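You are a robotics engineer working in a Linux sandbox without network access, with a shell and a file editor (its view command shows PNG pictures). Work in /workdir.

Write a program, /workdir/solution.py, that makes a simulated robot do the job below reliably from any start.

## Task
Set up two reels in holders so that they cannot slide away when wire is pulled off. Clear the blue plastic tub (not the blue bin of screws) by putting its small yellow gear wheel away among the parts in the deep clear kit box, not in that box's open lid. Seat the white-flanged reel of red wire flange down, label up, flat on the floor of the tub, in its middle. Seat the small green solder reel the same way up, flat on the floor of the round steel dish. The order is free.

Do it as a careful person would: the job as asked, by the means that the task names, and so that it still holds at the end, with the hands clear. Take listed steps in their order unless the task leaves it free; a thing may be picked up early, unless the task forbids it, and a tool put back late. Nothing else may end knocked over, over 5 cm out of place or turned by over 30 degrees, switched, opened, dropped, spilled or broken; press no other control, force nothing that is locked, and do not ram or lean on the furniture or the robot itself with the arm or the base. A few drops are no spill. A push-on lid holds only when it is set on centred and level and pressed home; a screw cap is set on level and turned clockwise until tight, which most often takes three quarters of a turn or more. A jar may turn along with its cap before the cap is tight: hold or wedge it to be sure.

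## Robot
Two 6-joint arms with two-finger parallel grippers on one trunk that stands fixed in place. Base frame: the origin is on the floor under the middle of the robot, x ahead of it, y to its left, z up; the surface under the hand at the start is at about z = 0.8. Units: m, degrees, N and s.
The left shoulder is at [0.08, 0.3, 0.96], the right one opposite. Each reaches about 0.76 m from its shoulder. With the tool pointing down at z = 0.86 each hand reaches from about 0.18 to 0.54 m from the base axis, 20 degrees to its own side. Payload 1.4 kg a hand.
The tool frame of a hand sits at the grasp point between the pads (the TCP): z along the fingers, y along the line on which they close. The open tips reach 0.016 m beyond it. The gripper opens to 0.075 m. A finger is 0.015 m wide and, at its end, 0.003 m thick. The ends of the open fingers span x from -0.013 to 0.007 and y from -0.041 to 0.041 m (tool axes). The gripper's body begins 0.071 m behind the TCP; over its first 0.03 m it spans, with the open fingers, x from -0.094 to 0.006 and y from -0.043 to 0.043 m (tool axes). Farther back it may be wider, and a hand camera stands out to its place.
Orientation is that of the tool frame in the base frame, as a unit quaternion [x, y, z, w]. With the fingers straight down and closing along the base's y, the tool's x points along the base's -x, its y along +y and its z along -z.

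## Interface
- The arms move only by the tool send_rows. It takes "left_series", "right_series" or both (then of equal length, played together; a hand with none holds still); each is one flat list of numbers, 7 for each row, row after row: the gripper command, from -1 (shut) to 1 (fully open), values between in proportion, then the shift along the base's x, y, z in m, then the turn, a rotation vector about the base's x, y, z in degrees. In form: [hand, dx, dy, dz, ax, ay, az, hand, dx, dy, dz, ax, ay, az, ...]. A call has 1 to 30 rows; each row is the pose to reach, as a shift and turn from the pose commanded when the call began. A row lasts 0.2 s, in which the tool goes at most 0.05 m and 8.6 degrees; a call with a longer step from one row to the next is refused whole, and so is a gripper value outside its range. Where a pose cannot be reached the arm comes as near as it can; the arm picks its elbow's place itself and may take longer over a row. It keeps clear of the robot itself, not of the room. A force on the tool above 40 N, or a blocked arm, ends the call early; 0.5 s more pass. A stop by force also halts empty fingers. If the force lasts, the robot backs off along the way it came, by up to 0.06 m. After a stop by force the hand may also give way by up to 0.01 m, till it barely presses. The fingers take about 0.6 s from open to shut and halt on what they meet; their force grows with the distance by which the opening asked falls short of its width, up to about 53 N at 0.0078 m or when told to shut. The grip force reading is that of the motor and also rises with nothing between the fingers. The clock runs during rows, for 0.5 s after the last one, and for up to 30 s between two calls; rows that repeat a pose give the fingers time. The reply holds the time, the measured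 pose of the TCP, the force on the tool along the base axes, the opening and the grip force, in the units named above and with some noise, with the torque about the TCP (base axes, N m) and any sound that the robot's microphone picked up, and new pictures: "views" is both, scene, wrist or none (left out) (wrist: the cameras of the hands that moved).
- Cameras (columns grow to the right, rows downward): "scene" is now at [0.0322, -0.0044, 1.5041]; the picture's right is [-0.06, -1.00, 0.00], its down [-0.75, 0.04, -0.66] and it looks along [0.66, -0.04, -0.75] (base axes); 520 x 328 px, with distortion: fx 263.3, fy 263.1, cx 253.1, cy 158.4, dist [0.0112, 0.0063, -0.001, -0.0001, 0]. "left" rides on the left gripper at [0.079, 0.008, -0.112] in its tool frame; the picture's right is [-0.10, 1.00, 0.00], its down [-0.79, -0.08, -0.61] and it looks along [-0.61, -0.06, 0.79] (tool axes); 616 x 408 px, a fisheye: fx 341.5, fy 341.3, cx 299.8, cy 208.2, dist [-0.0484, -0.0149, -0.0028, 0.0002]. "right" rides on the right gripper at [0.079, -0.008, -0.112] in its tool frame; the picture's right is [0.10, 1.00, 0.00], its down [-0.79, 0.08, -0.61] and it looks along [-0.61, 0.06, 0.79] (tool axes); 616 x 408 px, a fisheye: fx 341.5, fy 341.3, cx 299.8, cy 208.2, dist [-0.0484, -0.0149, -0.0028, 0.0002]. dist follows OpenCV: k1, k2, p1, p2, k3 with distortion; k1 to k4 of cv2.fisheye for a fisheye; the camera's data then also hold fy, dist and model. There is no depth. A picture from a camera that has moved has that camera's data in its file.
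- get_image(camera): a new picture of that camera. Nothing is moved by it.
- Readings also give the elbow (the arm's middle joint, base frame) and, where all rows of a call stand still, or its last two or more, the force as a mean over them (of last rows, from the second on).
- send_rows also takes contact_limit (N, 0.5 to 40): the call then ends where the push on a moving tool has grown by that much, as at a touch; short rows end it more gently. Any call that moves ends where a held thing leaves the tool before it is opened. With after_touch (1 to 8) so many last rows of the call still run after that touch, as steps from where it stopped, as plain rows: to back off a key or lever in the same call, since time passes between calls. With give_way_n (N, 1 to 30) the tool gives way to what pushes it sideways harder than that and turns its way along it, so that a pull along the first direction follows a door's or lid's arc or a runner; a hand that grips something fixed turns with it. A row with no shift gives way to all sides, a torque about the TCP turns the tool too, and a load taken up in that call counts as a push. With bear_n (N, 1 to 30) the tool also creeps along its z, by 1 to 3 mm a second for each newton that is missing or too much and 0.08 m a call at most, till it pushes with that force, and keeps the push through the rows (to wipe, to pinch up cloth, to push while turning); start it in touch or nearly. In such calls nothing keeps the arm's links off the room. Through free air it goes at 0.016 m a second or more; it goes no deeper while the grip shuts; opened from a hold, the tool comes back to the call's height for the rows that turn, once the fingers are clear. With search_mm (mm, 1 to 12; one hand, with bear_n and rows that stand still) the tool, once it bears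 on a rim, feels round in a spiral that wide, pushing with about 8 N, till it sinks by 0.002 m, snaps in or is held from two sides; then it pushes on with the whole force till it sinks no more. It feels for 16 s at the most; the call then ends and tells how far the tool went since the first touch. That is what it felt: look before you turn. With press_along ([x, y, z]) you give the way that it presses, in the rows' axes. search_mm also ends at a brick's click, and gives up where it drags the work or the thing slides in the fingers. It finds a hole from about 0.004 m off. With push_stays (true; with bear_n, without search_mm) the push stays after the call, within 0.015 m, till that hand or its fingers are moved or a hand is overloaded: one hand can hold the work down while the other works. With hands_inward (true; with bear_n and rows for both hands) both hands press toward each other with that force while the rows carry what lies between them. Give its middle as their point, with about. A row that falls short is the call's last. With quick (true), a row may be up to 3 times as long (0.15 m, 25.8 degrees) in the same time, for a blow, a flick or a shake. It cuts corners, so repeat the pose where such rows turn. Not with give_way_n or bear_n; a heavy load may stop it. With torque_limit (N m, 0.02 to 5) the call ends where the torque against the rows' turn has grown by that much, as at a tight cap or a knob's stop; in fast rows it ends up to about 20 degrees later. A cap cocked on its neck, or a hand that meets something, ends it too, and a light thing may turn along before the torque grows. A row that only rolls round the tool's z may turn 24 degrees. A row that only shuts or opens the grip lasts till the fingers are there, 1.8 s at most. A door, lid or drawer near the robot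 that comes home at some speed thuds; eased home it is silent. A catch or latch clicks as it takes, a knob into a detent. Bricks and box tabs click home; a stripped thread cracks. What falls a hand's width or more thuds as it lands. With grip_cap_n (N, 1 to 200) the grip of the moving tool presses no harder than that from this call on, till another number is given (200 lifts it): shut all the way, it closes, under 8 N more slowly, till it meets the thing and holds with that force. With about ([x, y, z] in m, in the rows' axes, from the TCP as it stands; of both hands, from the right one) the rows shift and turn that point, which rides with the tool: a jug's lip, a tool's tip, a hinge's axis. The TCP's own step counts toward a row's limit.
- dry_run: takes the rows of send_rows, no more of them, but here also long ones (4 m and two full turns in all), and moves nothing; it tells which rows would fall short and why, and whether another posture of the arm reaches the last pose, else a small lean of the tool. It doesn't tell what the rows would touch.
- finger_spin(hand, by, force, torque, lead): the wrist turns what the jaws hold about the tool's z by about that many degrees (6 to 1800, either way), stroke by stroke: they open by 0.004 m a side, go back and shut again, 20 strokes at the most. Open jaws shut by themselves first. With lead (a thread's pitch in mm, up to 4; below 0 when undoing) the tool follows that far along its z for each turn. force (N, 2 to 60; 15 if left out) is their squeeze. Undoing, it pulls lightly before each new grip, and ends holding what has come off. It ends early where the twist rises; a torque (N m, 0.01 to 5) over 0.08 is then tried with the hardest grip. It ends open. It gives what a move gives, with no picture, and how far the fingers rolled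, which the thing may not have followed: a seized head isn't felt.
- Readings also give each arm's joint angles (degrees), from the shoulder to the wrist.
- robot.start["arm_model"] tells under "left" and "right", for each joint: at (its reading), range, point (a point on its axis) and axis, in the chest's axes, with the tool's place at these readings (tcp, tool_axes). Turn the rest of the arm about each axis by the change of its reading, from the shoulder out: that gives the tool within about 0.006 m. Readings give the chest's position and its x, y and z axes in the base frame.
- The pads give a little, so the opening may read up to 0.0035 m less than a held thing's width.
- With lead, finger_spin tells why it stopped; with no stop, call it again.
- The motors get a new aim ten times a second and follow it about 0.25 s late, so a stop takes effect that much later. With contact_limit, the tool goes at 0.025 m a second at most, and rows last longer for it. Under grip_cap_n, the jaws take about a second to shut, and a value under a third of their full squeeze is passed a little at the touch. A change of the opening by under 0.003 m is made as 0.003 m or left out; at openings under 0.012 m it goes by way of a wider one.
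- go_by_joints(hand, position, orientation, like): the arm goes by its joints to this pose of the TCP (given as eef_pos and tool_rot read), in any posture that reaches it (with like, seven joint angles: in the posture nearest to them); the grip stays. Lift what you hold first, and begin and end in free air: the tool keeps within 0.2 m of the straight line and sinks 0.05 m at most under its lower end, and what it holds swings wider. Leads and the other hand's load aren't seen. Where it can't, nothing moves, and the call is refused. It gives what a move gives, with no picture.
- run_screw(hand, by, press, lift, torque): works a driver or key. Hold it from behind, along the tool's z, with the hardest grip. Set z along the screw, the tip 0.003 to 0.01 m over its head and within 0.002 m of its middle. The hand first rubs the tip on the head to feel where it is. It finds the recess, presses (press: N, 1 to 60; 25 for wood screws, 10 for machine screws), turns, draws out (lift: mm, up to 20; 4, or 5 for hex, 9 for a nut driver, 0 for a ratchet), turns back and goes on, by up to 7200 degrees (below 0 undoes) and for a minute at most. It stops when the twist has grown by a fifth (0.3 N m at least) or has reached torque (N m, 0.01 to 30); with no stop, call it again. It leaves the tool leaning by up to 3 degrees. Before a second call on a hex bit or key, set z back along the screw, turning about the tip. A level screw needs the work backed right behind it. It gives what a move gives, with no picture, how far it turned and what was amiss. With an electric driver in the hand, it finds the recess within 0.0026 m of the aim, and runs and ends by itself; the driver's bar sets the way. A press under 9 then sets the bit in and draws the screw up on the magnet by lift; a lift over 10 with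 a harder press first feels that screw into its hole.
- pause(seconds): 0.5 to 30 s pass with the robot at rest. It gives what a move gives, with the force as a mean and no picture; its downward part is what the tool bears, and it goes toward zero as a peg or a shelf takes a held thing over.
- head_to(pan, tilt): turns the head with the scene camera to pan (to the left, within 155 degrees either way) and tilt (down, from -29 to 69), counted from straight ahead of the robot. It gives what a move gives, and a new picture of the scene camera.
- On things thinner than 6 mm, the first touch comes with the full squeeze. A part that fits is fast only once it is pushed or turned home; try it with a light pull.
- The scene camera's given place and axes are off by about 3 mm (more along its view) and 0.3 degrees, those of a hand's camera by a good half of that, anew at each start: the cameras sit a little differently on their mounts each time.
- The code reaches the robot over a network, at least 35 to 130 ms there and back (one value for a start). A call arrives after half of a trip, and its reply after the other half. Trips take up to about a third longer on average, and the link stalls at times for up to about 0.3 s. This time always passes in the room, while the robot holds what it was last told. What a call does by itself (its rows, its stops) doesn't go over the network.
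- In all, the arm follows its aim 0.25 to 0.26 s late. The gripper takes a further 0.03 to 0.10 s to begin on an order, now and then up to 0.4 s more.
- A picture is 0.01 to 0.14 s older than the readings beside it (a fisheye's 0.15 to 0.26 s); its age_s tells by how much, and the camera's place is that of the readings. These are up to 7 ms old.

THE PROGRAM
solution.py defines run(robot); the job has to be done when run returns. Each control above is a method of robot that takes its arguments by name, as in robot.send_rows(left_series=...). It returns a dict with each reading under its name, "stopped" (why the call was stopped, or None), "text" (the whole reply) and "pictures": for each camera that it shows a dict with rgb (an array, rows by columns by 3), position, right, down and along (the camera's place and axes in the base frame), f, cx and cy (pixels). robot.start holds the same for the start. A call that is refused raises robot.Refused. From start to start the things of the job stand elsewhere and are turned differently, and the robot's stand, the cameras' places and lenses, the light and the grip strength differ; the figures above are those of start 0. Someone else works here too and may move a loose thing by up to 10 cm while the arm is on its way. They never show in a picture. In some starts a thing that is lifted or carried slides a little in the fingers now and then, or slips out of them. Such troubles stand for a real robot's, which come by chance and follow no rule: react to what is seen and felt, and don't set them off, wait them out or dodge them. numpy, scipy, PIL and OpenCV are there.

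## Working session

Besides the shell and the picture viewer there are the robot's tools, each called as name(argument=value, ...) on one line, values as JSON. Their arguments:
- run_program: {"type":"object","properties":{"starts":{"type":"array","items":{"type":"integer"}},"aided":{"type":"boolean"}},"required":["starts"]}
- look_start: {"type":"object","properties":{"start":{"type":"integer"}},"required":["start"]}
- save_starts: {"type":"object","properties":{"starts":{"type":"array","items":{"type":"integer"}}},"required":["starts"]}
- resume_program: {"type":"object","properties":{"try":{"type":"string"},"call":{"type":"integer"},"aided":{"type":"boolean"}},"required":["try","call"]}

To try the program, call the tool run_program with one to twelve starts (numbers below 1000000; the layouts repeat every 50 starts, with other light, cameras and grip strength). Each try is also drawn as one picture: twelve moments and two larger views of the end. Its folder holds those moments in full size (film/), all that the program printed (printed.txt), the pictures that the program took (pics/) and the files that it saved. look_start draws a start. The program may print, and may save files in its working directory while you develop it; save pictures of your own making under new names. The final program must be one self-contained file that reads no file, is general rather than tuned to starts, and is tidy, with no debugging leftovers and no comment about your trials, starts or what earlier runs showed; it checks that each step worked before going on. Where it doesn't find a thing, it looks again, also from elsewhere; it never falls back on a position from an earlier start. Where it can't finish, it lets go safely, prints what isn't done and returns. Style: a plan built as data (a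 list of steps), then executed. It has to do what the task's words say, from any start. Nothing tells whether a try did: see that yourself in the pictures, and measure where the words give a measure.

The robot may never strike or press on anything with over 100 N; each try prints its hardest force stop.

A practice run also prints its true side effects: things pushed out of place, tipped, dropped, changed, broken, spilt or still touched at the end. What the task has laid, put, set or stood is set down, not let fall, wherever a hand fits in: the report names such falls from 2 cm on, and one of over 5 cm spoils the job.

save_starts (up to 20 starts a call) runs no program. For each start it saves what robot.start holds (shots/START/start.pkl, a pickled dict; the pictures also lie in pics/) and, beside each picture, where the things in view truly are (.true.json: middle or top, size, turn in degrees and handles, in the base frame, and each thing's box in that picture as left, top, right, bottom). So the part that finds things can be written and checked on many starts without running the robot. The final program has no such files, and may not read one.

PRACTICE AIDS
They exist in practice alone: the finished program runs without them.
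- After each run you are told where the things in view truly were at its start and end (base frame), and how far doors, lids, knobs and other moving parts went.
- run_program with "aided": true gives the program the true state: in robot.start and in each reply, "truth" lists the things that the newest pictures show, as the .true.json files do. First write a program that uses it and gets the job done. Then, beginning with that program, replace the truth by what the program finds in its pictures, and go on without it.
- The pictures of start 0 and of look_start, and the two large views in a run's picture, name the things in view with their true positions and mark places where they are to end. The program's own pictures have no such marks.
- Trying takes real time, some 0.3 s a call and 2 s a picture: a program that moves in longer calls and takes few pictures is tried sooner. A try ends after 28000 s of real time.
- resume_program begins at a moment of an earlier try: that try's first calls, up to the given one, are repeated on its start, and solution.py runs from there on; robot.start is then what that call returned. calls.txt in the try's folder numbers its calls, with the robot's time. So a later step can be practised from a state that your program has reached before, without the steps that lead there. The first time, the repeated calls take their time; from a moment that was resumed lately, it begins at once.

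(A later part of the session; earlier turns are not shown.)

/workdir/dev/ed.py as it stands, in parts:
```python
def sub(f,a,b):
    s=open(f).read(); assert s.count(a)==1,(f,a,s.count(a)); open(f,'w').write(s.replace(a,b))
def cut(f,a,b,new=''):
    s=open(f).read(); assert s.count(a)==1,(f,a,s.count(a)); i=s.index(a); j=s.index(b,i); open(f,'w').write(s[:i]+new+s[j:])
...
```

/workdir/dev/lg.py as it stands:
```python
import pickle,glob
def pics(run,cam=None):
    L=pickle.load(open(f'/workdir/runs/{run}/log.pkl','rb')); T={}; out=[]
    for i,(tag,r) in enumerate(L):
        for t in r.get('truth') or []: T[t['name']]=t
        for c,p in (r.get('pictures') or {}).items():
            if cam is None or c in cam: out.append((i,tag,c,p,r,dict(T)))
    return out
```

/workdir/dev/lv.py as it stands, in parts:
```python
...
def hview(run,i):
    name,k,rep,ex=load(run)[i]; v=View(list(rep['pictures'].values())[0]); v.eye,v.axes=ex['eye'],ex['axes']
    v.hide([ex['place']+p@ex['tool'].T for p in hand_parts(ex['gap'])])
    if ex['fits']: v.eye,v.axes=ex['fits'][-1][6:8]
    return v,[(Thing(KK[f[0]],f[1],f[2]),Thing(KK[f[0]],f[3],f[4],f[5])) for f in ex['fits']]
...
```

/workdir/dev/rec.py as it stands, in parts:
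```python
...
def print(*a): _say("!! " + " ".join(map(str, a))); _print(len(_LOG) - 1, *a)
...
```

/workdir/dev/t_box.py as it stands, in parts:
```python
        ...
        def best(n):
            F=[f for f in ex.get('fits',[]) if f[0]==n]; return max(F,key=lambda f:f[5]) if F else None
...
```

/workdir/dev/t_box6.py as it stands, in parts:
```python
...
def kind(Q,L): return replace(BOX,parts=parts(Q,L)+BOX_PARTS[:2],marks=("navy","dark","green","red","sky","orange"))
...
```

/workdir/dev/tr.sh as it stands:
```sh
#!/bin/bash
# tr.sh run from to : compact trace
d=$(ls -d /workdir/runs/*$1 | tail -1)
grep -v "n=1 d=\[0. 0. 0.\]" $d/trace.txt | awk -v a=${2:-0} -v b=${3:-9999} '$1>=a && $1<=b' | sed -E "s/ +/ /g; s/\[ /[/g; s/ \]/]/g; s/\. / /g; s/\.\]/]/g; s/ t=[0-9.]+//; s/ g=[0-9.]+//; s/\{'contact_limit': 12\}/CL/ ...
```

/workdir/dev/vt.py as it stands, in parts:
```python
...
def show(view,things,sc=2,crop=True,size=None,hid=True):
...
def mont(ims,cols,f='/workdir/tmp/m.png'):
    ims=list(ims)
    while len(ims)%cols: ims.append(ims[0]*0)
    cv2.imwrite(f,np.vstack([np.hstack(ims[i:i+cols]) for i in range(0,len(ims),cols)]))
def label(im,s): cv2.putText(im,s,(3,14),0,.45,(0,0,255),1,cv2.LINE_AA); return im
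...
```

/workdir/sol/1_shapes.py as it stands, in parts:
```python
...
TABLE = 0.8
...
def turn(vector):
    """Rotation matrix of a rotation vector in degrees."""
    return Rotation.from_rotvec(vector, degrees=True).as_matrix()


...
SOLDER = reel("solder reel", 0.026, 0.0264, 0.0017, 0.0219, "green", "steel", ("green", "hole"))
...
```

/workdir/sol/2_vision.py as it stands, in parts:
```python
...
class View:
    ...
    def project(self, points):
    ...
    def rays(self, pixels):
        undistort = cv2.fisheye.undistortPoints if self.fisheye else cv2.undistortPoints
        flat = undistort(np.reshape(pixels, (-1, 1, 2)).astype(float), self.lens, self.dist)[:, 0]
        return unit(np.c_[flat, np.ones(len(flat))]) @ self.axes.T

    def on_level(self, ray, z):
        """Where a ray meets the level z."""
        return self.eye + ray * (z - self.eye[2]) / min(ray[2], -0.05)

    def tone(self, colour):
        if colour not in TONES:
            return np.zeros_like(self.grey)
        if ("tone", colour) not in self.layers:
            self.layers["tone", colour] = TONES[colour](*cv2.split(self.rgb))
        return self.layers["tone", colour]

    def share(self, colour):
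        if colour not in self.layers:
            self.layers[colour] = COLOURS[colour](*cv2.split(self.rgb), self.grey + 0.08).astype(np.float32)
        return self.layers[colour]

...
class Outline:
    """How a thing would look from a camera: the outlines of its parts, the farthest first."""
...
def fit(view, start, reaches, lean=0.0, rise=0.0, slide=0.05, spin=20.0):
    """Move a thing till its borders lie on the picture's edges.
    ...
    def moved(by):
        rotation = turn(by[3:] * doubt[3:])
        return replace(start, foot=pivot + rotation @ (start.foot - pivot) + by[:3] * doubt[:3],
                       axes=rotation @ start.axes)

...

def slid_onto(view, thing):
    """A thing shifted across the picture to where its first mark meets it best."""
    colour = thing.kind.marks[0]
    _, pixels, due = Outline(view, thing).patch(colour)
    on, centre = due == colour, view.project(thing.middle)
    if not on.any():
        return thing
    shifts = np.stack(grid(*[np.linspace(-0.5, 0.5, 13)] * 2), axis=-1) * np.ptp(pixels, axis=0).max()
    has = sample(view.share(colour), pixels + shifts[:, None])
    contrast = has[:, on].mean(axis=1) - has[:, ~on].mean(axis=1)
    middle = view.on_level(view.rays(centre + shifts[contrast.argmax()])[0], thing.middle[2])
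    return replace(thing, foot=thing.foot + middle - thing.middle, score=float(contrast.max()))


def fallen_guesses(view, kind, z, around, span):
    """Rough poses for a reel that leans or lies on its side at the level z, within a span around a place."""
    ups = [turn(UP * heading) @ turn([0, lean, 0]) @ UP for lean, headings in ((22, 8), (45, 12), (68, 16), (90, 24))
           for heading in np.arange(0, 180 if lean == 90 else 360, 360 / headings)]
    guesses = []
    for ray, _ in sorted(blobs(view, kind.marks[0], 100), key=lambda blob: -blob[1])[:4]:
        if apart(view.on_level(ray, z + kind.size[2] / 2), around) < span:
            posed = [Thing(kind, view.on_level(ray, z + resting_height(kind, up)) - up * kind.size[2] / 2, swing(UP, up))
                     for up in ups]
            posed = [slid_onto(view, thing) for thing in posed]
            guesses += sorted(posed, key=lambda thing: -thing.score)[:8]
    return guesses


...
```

```bash
cd /workdir && sed -n 330,700p sol/4_job.py; cat dev/rec.py dev/mk.sh dev/ed.py
```

```text
        hand.set_opening(0)
        if abs(hand.gap - step.kind.size[0]) > 0.006:
            hand.set_opening(step.opening)
            raise Stuck(f"the fingers missed the {step.kind.name}")
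        thing = self.last_seen[step.kind] = self.bench.things.pop(step.kind)
        self.origin = hand.place, hand.axes
        hand.hold(thing)
        hand.rise(hand.place[2] + 0.008)
        holder = self.bench.holder_at(thing.foot)
        view = hand.look()
        self.see_held(hand, view.into(holder) if holder and holder.kind is TUB else view)

    def carry(self, hand, step):
        """Bring the held thing over its spot, following the holder if it moves. Gives the tool's axes."""
        for _ in range(4):
            holder, terrain = self.bench[step.holder], self.bench.terrain()
            cost, axes = best_release(hand, step, holder, hand.load, terrain)
            if cost > self.TOO_AWKWARD:
                raise Stuck(f"the hand can't get at the {step.holder.name}")
            hand.travel(step.release(holder, hand.load, axes) + UP * step.over, axes, terrain)
            hand.rise(hand.place[2] + holder.top[2] + self.OVERLOOK - hand.eye[2])
            if apart(self.see_holder(hand, step.holder).foot, holder.foot) < 0.02:
                return best_release(hand, step, self.bench[step.holder], hand.load, self.bench.terrain())[1]
        raise Stuck(f"the {step.holder.name} keeps moving")

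    def put(self, hand, step, axes):
        """Lower the held thing onto its spot, looking on the way, till it rests there."""
        def goal(rise):
            return hand.within_reach(step.release(self.bench[step.holder], hand.load, axes) + UP * rise, axes)

        def look():
            if hand.eye[2] > self.bench[step.holder].top[2] + self.OVERLOOK:
                self.see_holder(hand, step.holder)

        within = 0.25 * step.leeway
        for rise in (step.over - 0.006, 0.009):
            for _ in range(4):
                axes = step.levelled(axes, hand.load)
                if rise < 0.02 and hand.place[2] > goal(rise)[2] + 0.008:
                    if not hand.creep(goal(rise), axes):
                        break
                else:
                    hand.settle(goal(rise), axes, (within, within, 0.004))
                look()
                askew = np.linalg.norm(turn_between(hand.axes, step.levelled(hand.axes, hand.load)))
                if not step.flat or (apart(goal(rise), hand.place) < 1.5 * within and askew < 2.5):
                    break
        hand.touch_down(hand.place[2] - goal(0)[2] + (0.006 if step.flat else 0.015))
        look()
        if hand.place[2] - goal(0)[2] > (0.008 if step.flat else 0.02):
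            raise Stuck(f"the {step.kind.name} doesn't go down into the {step.holder.name}")

    def let_go(self, hand, step):
        """Open the fingers around the thing that has been set down and lift them clear."""
        self.bench.things[step.kind], hand.load = hand.held, None
        hand.set_opening(step.opening)
        hand.rise(hand.place[2] + 0.035)
        hand.rise(hand.place[2] + self.bench[step.holder].top[2] + 2.5 * self.OVERLOOK - hand.eye[2])

    def check(self, hand, step):
        """Make sure that the thing rests where it should: with the hand's camera, else from elsewhere."""
        try:
            self.see_loose(hand, step.kind)
        except Stuck:
            self.survey((step.kind, step.holder))
            self.find(step)
        if not step.holds(self.bench[step.kind], self.bench[step.holder]):
            raise Stuck(f"the {step.kind.name} didn't come to rest in its place")

    def put_back(self, hand, step):
        """Set the held thing down where it was taken."""
        place, axes = self.origin
        hand.travel(place + UP * 0.04, axes, self.bench.terrain())
        hand.settle(place + UP * 0.04, axes, (0.002, 0.002, 0.005))
        hand.creep(place + UP * 0.006, axes)
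        hand.touch_down(hand.place[2] - place[2] + 0.004)
        self.let_go(hand, step)

    # ---- the plan

    def carry_out(self, step):
        """One try at a step."""
        self.find(step)
        if not step.flat and step.holds(self.bench[step.kind], self.bench[step.holder]):
            return
        for _ in range(3):
            hand, axes = self.approach(step)
            if step.holds(self.bench[step.kind], self.bench[step.holder]):
                return
            try:
                self.straddle(hand, step, axes)
                break
            except Moved:
                hand.rise(self.bench[step.kind].foot[2] + 0.07)
        else:
            raise Stuck(f"the {step.kind.name} keeps moving")
        self.pick(hand, step)
        self.put(hand, step, self.carry(hand, step))
        self.let_go(hand, step)
        self.check(hand, step)

    def recover(self, step):
        """Leave both hands empty and open after a try that failed."""
        for hand in self.hands:
            if hand.load:
                try:
                    self.put_back(hand, step)
                except (Stuck, self.robot.Refused):
                    if hand.load:
                        hand.touch_down(0.04)
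                        self.let_go(hand, step)

    def still_holds(self, step):
        """Whether nothing that the head sees speaks against a step that was done."""
        thing, holder = self.bench.things.get(step.kind), self.bench.things.get(step.holder)
        return not (thing and holder) or thing.score < 0.62 or step.holds(thing, holder, doubt=0.012)

    def work(self, plan):
        """Try the steps till all are done and still hold. Gives those that aren't done, with the reason."""
        due, tries = {step: "not begun" for step in plan}, {step: 0 for step in plan}
        while True:
            self.survey([step.holder for step in plan] + [step.kind for step in due])
            due.update({step: "it didn't stay there" for step in plan if step not in due and not self.still_holds(step)})
            ready = [step for step in plan if step in due and tries[step] < self.TRIES and self.bench.is_free(step)]
            if not ready:
                return due
            step = ready[0]
            tries[step] += 1
            try:
                self.carry_out(step)
                del due[step]
            except (Stuck, self.robot.Refused) as trouble:
                print(f"{step.what}, try {tries[step]}: {trouble}")
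                due[step] = str(trouble)
                self.recover(step)


PLAN = [
    Step("gear wheel in the kit box", GEAR, BOX, spot=(-0.042, -0.033, BOX_FLOOR), leeway=0.012, over=0.034,
         pinch=0.002, depth=0.016, opening=0.038, flat=False),
    Step("wire reel in the tub", WIRE, TUB, spot=(0, 0, TUB_FLOOR), leeway=0.005, over=0.044,
         pinch=0.0436, depth=-0.002, opening=OPEN),
    Step("solder reel in the dish", SOLDER, DISH, spot=(0, 0, DISH_FLOOR), leeway=0.015, over=0.028,
         pinch=0.0255, depth=0.0, opening=0.064),
]


def run(robot):
    undone = Job(robot).work(PLAN)
    for step, reason in undone.items():
        print(f"not done: {step.what} ({reason})")
    if not undone:
        print("all done")


# ---- dev recording (not part of the final program)
import pickle as _pk, traceback as _tb, time as _time
_run = run
np.set_printoptions(precision=1, suppress=True, linewidth=220)
_LOG = []; _TXT = []
def _say(s): _TXT.append(f"{len(_LOG)-1:3d} {s}")
class _Rec:
    def __init__(s, robot):
        s._r = robot; s.start = robot.start; s.Refused = robot.Refused; _LOG.append(("start", {}, robot.start, {}))
    def __getattr__(s, name):
        f = getattr(s._r, name)
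        def call(**k):
            rep = f(**k); _LOG.append((name, k, rep, {})); return rep
        return call
def _wrap(cls, name, after):
    f = getattr(cls, name)
    def g(*a, **k):
        return after(f, *a, **k)
    setattr(cls, name, g)
def _send(f, h, poses, **o):
    p0 = h.place
    try: return f(h, poses, **o)
    finally:
        r = h.reading; want = poses[-1][0]
        _say(f"{h.side[0]} t={r['t']:.1f} n={len(poses)} d={want*1000} w={poses[-1][1]} err={(h.place-p0-want)*1000} at={h.place*1000} F={np.array(r[h.side+'_wrist_force'])} gap={h.gap*1000:.1f} g={r[h.side+'_grip_force']} {'BEAR' if 'bear_n' in o else 'CL' if o else ''} {r['stopped'] or ''} {[k for k in r if 'reach' in k] or ''}")
_wrap(Hand, "send", _send)
def _look(f, h):
    v = f(h); _LOG[-1][3].update(side=h.side, eye=v.eye.copy(), axes=v.axes.copy(), place=h.place, tool=h.axes, gap=h.gap, fits=[]); return v
_wrap(Hand, "look", _look)
_fit0 = fit
def fit(view, start, reaches, *a, **k):
    t = _fit0(view, start, reaches, *a, **k)
    if t.kind.name != "fingers":
        _LOG[-1][3].setdefault("fits", []).append((t.kind.name, start.foot, start.axes, t.foot, t.axes, t.score, view.eye.copy(), view.axes.copy()))
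    return t
def _see(f, job, hand, view, kind, *a, **k):
    last = job.bench.things[kind]; t = f(job, hand, view, kind, *a, **k)
    _say(f"   see {kind.name} s={t.score:.2f}/{t.support:.2f} at={t.foot*1000} moved={(t.foot-last.foot)*1000} lean={t.lean:.1f} skew={turn_between(np.eye(3), hand.skew)} top_in_tool={(t.top-hand.place)@hand.axes*1000}"); return t
_wrap(Job, "see", _see)
def _held(f, job, hand, view):
    f(job, hand, view); _say(f"   held s={hand.load.score:.2f} top={hand.load.top*1000} up={hand.load.up*57.3} foot={hand.held.foot*1000} lean={hand.held.lean:.1f}")
_wrap(Job, "see_held", _held)
def _survey(f, job, *a, **k):
    f(job, *a, **k); _say("SURVEY " + "; ".join(f"{k.name} {t.foot*1000} {t.score:.2f}" for k, t in job.bench.things.items()))
_wrap(Job, "survey", _survey)
def _phase(n):
    def g(f, *a, **k):
        _say("== " + n); return f(*a, **k)
    return g
for _n in ("approach", "drag", "straddle", "pick", "carry", "put", "let_go", "check", "search", "put_back"): _wrap(Job, _n, _phase(_n))
def _desc(name):
    f = globals()[name]
    def g(hand, *a):
        c, A = f(hand, *a)
        import inspect
        if inspect.stack()[1].function != "best_grasp":
            e = Rotation.from_matrix(A).as_euler("ZYZ", degrees=True); _say(f"   {name} {hand.side} cost={c:.1f} head={e[0]:.0f} tilt={180-e[1]:.0f} roll={e[2]:.0f}")
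        return c, A
    globals()[name] = g
_desc("best_grasp"); _desc("best_drag"); _desc("best_release")
_print = print
def print(*a): _say("!! " + " ".join(map(str, a))); _print(len(_LOG) - 1, *a)
def run(robot):
    try: _run(_Rec(robot))
    except Exception: _say(_tb.format_exc()); _print(_tb.format_exc()[-900:])
    finally:
        _pk.dump(_LOG, open("log.pkl", "wb")); open("trace.txt", "w").write("\n".join(_TXT) + "\n")
#!/bin/bash
cd /workdir
if [ "$1" = final ]; then cat sol/[0-9]_*.py > solution.py; else cat sol/[0-9]_*.py dev/rec.py $2 > solution.py; fi
python3 -c "import ast;ast.parse(open('solution.py').read())" && wc -l solution.py
def sub(f,a,b):
    s=open(f).read(); assert s.count(a)==1,(f,a,s.count(a)); open(f,'w').write(s.replace(a,b))
def cut(f,a,b,new=''):
    s=open(f).read(); assert s.count(a)==1,(f,a,s.count(a)); i=s.index(a); j=s.index(b,i); open(f,'w').write(s[:i]+new+s[j:])
S,V,A,J,R=['/workdir/'+n for n in('sol/1_shapes.py','sol/2_vision.py','sol/3_arm.py','sol/4_job.py','dev/rec.py')]
```

```bash
cd /workdir && cat dev/ev.sh dev/lv.py dev/vt.py dev/v.py; ls runs | tail -20; W=170 dev/ev.sh 012_start4 165 260 | cut -c1-190 | head -90
```

```text
#!/bin/bash
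# ev.sh run from to : events only
W=400 /workdir/dev/tr.sh $1 $2 $3 | grep -v "^ *[0-9]* [lr] n=" | sed -E 's/ skew=\[[^]]*\]//; s/ tit=\[[^]]*\]//; s/power supply [^;]*; //' | cut -c1-${WW:-170}
# helpers: load a hand view from a run as the program saw it
exec(open('/workdir/dev/vt.py').read())
_C={}
def load(run):
    if run not in _C: _C[run]=pickle.load(open(glob.glob(f'/workdir/runs/*{run}')[-1]+'/log.pkl','rb'))
    return _C[run]
KK={k.name:k for k in NAMES.values()}
def hview(run,i):
    name,k,rep,ex=load(run)[i]; v=View(list(rep['pictures'].values())[0]); v.eye,v.axes=ex['eye'],ex['axes']
    v.hide([ex['place']+p@ex['tool'].T for p in hand_parts(ex['gap'])])
    if ex['fits']: v.eye,v.axes=ex['fits'][-1][6:8]
    return v,[(Thing(KK[f[0]],f[1],f[2]),Thing(KK[f[0]],f[3],f[4],f[5])) for f in ex['fits']]
def truth(rep): return {NAMES[t['name']]:t for t in rep.get('truth',[]) if t['name'] in NAMES}
import sys,time,pickle,json,glob
sys.path.insert(0,'/workdir/dev')
exec(''.join(open(f).read() for f in sorted(glob.glob('/workdir/sol/[0-9]_*.py'))))
from lg import pics
np.set_printoptions(precision=1,suppress=True,linewidth=200)
NAMES={'wire reel':WIRE,'solder reel':SOLDER,'gear wheel':GEAR,'plastic cell tub':TUB,'steel parts dish':DISH,'deep kit box':BOX,'bench power supply':SUPPLY}
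def true_thing(t):
    k=NAMES[t['name']]; yaw=t['yaw']+(180 if k is BOX else 90 if k is SUPPLY else 0)
    return Thing(k,np.array(t['centre'][:2]+[t['foot_top_z'][0]]),turn(UP*yaw))
def show(view,things,sc=2,crop=True,size=None,hid=True):
    im=np.clip(view.rgb[:,:,::-1]*200,0,255).astype(np.uint8)
    if hid: im[view.open==0]=im[view.open==0]//2+np.uint8([60,0,60])
    im=cv2.resize(im,None,fx=sc,fy=sc,interpolation=cv2.INTER_CUBIC); A=[]
    for th in things:
        if th is None: continue
        for pts,n,a,b in Outline(view,th).borders():
            uv=(view.project(pts)+.5)*sc-.5; A.append(uv)
            for u in uv: cv2.circle(im,(int(u[0]*4),int(u[1]*4)),3,(0,255,255) if a!='yellow' else (255,0,0),-1,cv2.LINE_AA,2)
    if size:
        A=np.vstack(A) if A else np.array([[im.shape[1]/2,im.shape[0]/2]]); c=(A.min(0)+A.max(0))/2
        im=cv2.getRectSubPix(im,size,(float(int(c[0]))+.5*(1-size[0]%2),float(int(c[1]))+.5*(1-size[1]%2)))
    return im
def mont(ims,cols,f='/workdir/tmp/m.png'):
    ims=list(ims)
    while len(ims)%cols: ims.append(ims[0]*0)
    cv2.imwrite(f,np.vstack([np.hstack(ims[i:i+cols]) for i in range(0,len(ims),cols)]))
def label(im,s): cv2.putText(im,s,(3,14),0,.45,(0,0,255),1,cv2.LINE_AA); return im
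def toolof(r,h): return np.array(r[h+'_eef_pos']),Rotation.from_quat(r[h+'_tool_rot']).as_matrix()
Kind.__repr__=lambda k:k.name
# v.py run cols scale idx... : pictures at log indices with the best fits drawn (scale<0: no overlay; crop WxH via env C)
exec(open('/workdir/dev/vt.py').read())
import os
run=glob.glob(f'/workdir/runs/*{sys.argv[1]}')[-1]; L=pickle.load(open(run+'/log.pkl','rb'))
K={k.name:k for k in NAMES.values()}; ims=[]; sc=float(sys.argv[3]); C=os.environ.get('C')
for i in map(int,sys.argv[4:]):
    name,k,rep,ex=L[i]; c,p=list(rep['pictures'].items())[0]; v=View(p); best={}
    for f in ex.get('fits',[]):
        if f[0] not in best or f[5]>best[f[0]][5]: best[f[0]]=f
    im=cv2.resize(np.clip(v.rgb[:,:,::-1]*200,0,255).astype(np.uint8),None,fx=abs(sc),fy=abs(sc),interpolation=cv2.INTER_CUBIC); A=[]
    for n,f in best.items():
        v.eye,v.axes=f[6],f[7]
        for pts,nn,a,b in Outline(v,Thing(K[n],f[3],f[4])).borders():
            uv=(v.project(pts)+.5)*abs(sc)-.5; A.append(uv)
            if sc>0:
                for u in uv: cv2.circle(im,(int(u[0]*4),int(u[1]*4)),3,(0,255,255) if a!='yellow' else (255,0,0),-1,cv2.LINE_AA,2)
    if C:
        x0,y0,x1,y1=[int(int(t)*abs(sc)) for t in C.split(',')]; im=im[y0:y1,x0:x1].copy()
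    ims.append(label(im,f'{i} '+' '.join(f'{n[:4]} {f[5]:.2f}' for n,f in best.items())))
H,W=max(i.shape[0] for i in ims),max(i.shape[1] for i in ims)
mont([cv2.copyMakeBorder(i,0,H-i.shape[0],0,W-i.shape[1],0) for i in ims],int(sys.argv[2]))
006_start0
007_start0
007_start9
008_start0
009_start0
009_start9
010_start0
010_start9
011_start1
011_start2
011_start3
011_start9
012_start10
012_start11
012_start12
012_start4
012_start5
012_start6
012_start7
012_start8
171 held s=0.84 top=[-2.6 0.1 -1.8] up=[-15.4 0.3 -55.2] foot=[453.1 205.6 808.4] lean=0.8
171 == carry
171 best_release left cost=0.2 head=-32 tilt=16 roll=1
179 held s=0.83 top=[-2.7 0.2 -2] up=[-15.6 0.3 -55.1] foot=[414.2 70.7 852.5] lean=1.0
179 see dish s=0.43/0.00 at=[406 66 793.3] moved=[-5 -5 -6.7]
179 best_release left cost=0.3 head=-23 tilt=16 roll=1
179 == put
181 !! solder reel in the dish, try 1: the solder reel slipped out of the fingers
187 SURVEY kit box [733.9 -133 793.3] 0.68; tub [488.6 -119.6 799] 0.75; dish [409 71 800] 0.73; wire reel [350.3 -507.9 800] 0.47; gear wheel [693.1 -141.7 831.3] 0.85
187 == search
190 see dish s=0.69/0.00 at=[394 72 810] moved=[-15 1 10]
194 see tub s=0.74/0.76 at=[478.2 -129.5 802.9] moved=[-10.3 -9.9 3.9]
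198 see dish s=0.68/0.00 at=[395 73 810] moved=[1 1 0]
202 see kit box s=0.63/0.35 at=[716.4 -128.3 787.1] moved=[-17.5 4.7 -6.3] lean=1.7
215 == approach
215 best_grasp left cost=1.4 head=-70 tilt=15 roll=0
215 best_grasp right cost=1.0 head=58 tilt=20 roll=0
219 see dish s=0.41/0.00 at=[404 56 803.3] moved=[9 -17 -6.7]
219 !! solder reel in the dish, try 2: the solder reel doesn't show in the right hand's camera
224 SURVEY kit box [740.8 -132.8 787.1] 0.69; tub [486.2 -119.3 802.9] 0.72; dish [411 71 800] 0.71; wire reel [350 -508.4 800] 0.47; gear wheel [698.8 -141.7 825.1] 0.83
224 == search
227 see dish s=0.49/0.00 at=[402 72 800] moved=[-9 1 0]
227 == approach
227 best_grasp left cost=11.4 head=-15 tilt=30 roll=0
227 best_grasp right cost=12.9 head=-19 tilt=30 roll=0
230 see dish s=0.45/0.00 at=[369 75 806.7] moved=[-33 3 6.7]
230 !! solder reel in the dish, try 3: the solder reel doesn't show in the left hand's camera
236 SURVEY kit box [740.2 -133.2 787.1] 0.68; tub [485.8 -119 802.9] 0.77; dish [409 71 800] 0.73; wire reel [351 -505.6 800] 0.44; gear wheel [699.1 -142.3 825.1] 0.83
236 !! not done: solder reel in the dish (the solder reel doesn't show in the left hand's camera)
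```

View /workdir/start0/pics/000_scene.png

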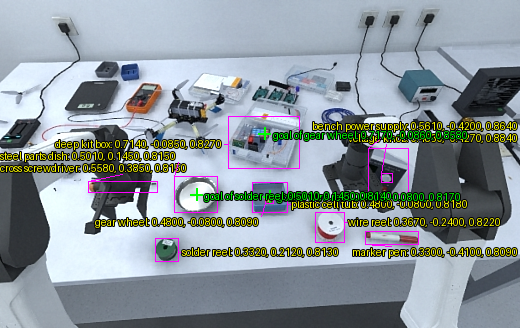

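```bash
cd /workdir && cat > dev/t_fall.py <<'E'
exec(open('/workdir/dev/lv.py').read())
ims=[]
for i in (190,198,219,227,230):
    v,f=hview('012_start4',i); t0=time.time()
    g=fallen_guesses(v,SOLDER,TABLE+0.014,(0.39,0.07),0.15); t1=time.time()
    r=[fit(v,s,(16,12,8,4,2,2),lean=15,rise=0.01) for s in g]
    r=sorted(r,key=lambda t:-t.score*(t.support+.05))
    print(i,len(g),f'{t1-t0:.1f}s {time.time()-t1:.1f}s')
    for t in r[:4]: print(f'    s={t.score:.2f}/{t.support:.2f}',t.middle*1000,t.up*100)
    ims.append(label(show(v,r[:1],2,size=(300,300)),str(i)))
mont(ims,5)
E
python3 dev/t_fall.py
```

```text
190 16 0.3s 1.1s
    s=0.41/0.31 [363.3  91.3 862.6] [-86.3  41.9  28.3]
    s=0.41/0.30 [363.4  91.4 862.4] [-86.1  42.2  28.3]
    s=0.52/0.21 [347.5  95.3 850.7] [ 70.6 -21.3  67.5]
    s=0.27/0.43 [380.8  75.7 831.5] [ 90.6 -36.9  20.7]
198 16 0.3s 1.1s
    s=0.68/0.39 [381.2  77.3 835.6] [ 89.6 -35.1  27.2]
    s=0.43/0.38 [362.2  91.3 864.2] [-86.4  42.4  27.2]
    s=0.43/0.37 [362.1  91.3 864.4] [-86.6  42.1  27.1]
    s=0.53/0.19 [369.1  88.  844.9] [-83.4  18.1  52.1]
219 16 0.3s 1.2s
    s=0.73/0.49 [382.5  69.3 838.7] [ 86.2 -47.3  18. ]
    s=0.41/0.35 [375.5  69.2 842.7] [-92.3  38.3   4.8]
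    s=0.22/0.42 [384.   71.9 833.4] [-86.5  49.3  -9.2]
    s=0.30/0.24 [357.5  77.2 839.4] [-86.3  49.6  -9.4]
227 16 0.3s 1.0s
    s=0.73/0.43 [376.8  81.7 839. ] [ 91.8 -39.5   3.7]
    s=0.73/0.31 [375.   81.2 839.5] [-86.6  50.   -1.4]
    s=0.72/0.30 [374.8  81.2 839.3] [-86.6  50.   -0. ]
    s=0.66/0.25 [378.5  83.8 837.7] [-96.5  25.9  -4.4]
230 8 0.1s 0.4s
    s=0.76/0.27 [377.2  80.2 836.2] [-86.6  50.    0.5]
    s=0.71/0.20 [380.9  81.9 835.2] [-96.6  25.9  -2.3]
    s=0.63/0.12 [367.4  83.  846.1] [ 74.7 -34.2  57. ]
    s=0.12/0.28 [371.2  82.3 839.6] [-61.1  30.4  73.1]
```

View /workdir/tmp/m.png

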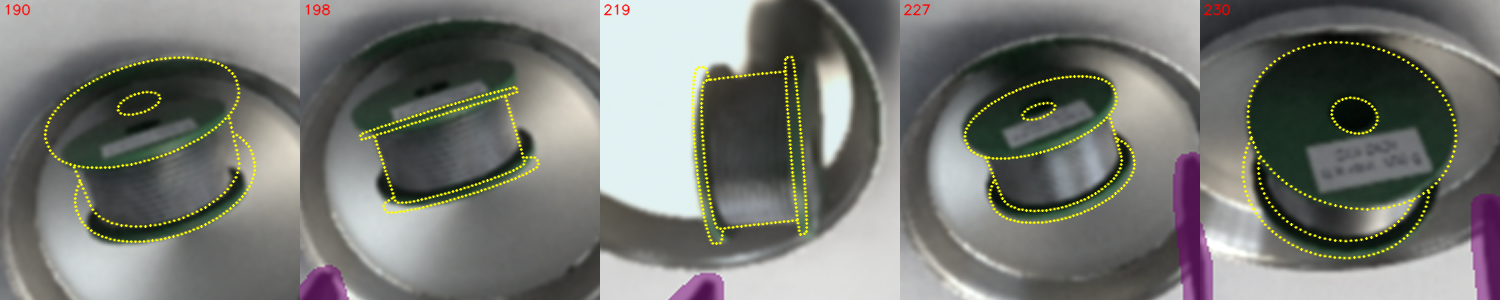

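```bash
cd /workdir && cat > dev/t_fall2.py <<'E'
exec(open('/workdir/dev/lv.py').read())
ims=[[],[],[],[]]
for i in (190,198,219,227,230):
    v,f=hview('012_start4',i)
    c=v.project(np.array([.377,.08,.838]))[0]
    r,g,b=cv2.split(v.rgb)
    L=[v.tone('green')*1000+50, v.share('green')*255, (g-(r+b)/2)/(v.grey+.05)*800+50, (v.tone('green')-0.35*v.grey)*500+140]
    for k,l in enumerate(L):
        ims[k].append(cv2.resize(cv2.getRectSubPix(np.clip(l,0,255).astype(np.uint8),(150,150),tuple(map(float,c))),None,fx=1.6,fy=1.6))
mont(sum(ims,[]),5)
E
python3 dev/t_fall2.py
```

```text
(no output)
```

View /workdir/tmp/m.png

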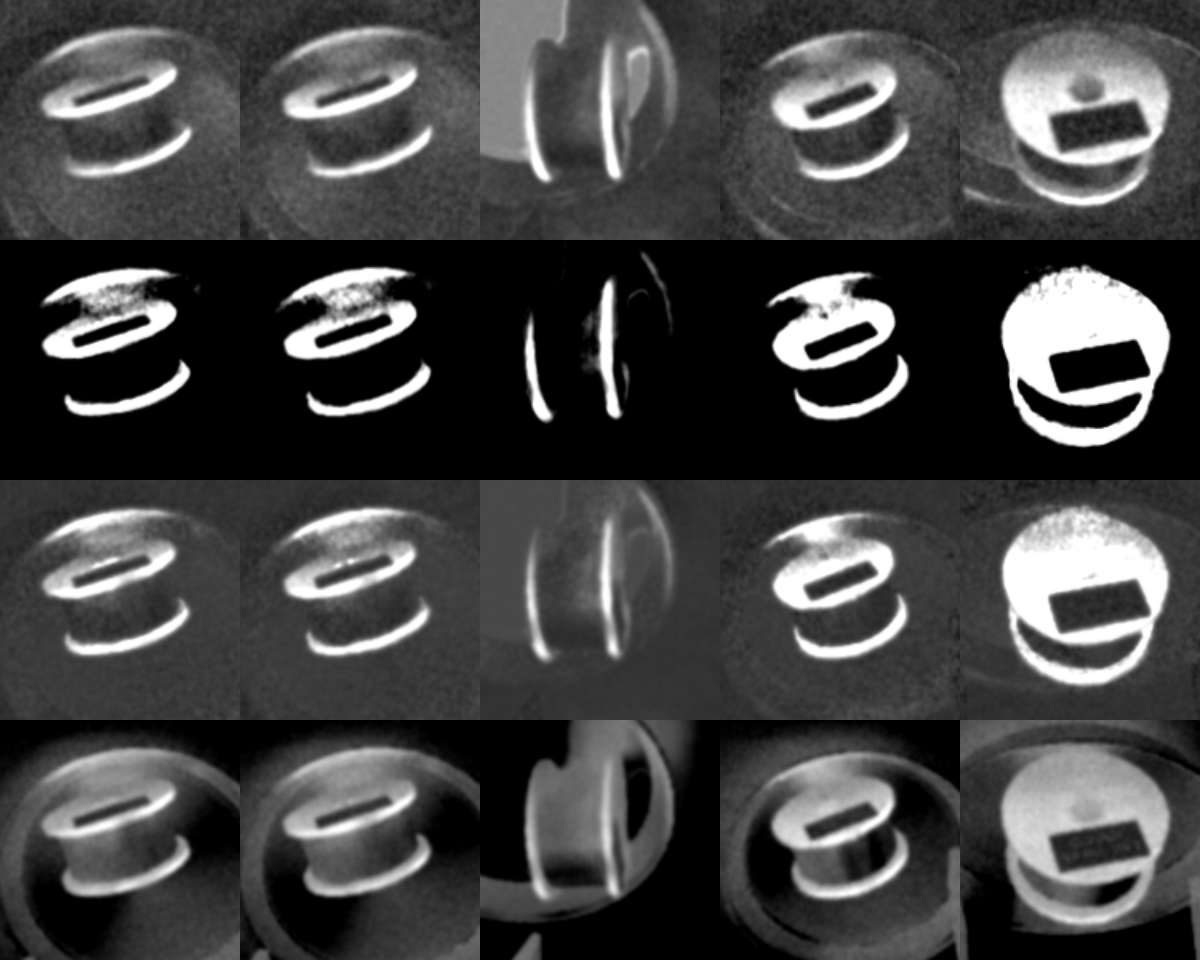

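```bash
cd /workdir && cat > tmp/e.py <<'E'
exec(open('dev/ed.py').read())
sub(V,"rotation = turn(by[3:] * doubt[3:])","rotation = turn(start.axes @ (by[3:] * doubt[3:]))")
cut(V,"def slid_onto(","def fallen_guesses(",'''def slid_onto(view, thing):
    """A thing shifted across the picture to where its first mark meets it best."""
    colour, centre = thing.kind.marks[0], view.project(thing.middle)[0]
    parts = [(name, view.project(points) - centre) for name, points, _ in Outline(view, thing).parts]
    half = int(min(1.2 * max(abs(pixels).max() for _, pixels in parts), 150))
    stencil = np.zeros((2 * half + 1, 2 * half + 1), np.float32)
    for name, pixels in parts:
        cv2.fillConvexPoly(stencil, np.int32((pixels + half) * 16), float(name == colour), shift=4)
    window = cv2.getRectSubPix(view.tone(colour), (4 * half + 1, 4 * half + 1), tuple(centre))
    _, match, _, corner = cv2.minMaxLoc(cv2.matchTemplate(window, stencil, cv2.TM_CCOEFF_NORMED))
    middle = view.on_level(view.rays(centre + corner - half)[0], thing.middle[2])
    return replace(thing, foot=thing.foot + middle - thing.middle, score=match)


''')
sub(V,"posed = [slid_onto(view, thing) for thing in posed]","posed = [slid_onto(view, slid_onto(view, thing)) for thing in posed]")
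E
python3 tmp/e.py; sed -i 's/lean=15,rise=0.01/lean=10,rise=0.006/' dev/t_fall.py; python3 dev/t_fall.py
```

```text
190 16 0.6s 1.0s
    s=0.70/0.57 [373.9  81.4 840.3] [-91.1  41.    3.6]
    s=0.50/0.17 [348.2  93.4 844.7] [ 69.6 -20.4  68.8]
    s=0.47/0.18 [348.   92.2 843.2] [ 71.1 -15.9  68.5]
    s=0.50/0.16 [348.2  93.4 844.7] [ 69.2 -21.2  69. ]
198 16 0.8s 1.0s
    s=0.68/0.56 [374.   81.8 840.3] [-91.2  40.9   3.3]
    s=0.67/0.55 [374.   81.8 840.1] [-91.2  41.    3.4]
    s=0.48/0.20 [348.9  94.5 843.6] [ 66.5 -20.7  71.7]
    s=0.53/0.17 [350.7  92.9 838.1] [ 61.9 -21.6  75.5]
219 16 0.9s 1.1s
    s=0.78/0.49 [382.3  69.2 838.9] [ 85.9 -48.   17.7]
    s=0.20/0.51 [383.6  72.1 835.4] [-87.3  47.6 -10.5]
    s=0.19/0.51 [383.9  72.7 834.9] [-88.   46.4 -10.4]
    s=0.19/0.51 [383.8  72.6 835. ] [-88.   46.4 -10.3]
227 16 0.7s 1.0s
    s=0.73/0.49 [375.3  82.4 839.1] [-91.4  40.6   1.6]
    s=0.73/0.49 [375.2  82.5 839.2] [-91.4  40.4   1.8]
    s=0.73/0.49 [375.4  82.3 838.9] [-91.4  40.6   1.6]
    s=0.74/0.48 [375.3  82.2 839.1] [-91.   41.3   1.3]
230 8 0.5s 0.5s
    s=0.81/0.46 [377.8  81.  836.1] [-91.2  41.   -0.2]
    s=0.80/0.46 [377.9  81.  836. ] [-91.4  40.5  -0.3]
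    s=0.74/0.27 [375.6  81.5 838. ] [-93.1  30.4  20. ]
    s=0.11/0.28 [371.7  82.2 839.3] [-60.7  29.6  73.7]
```

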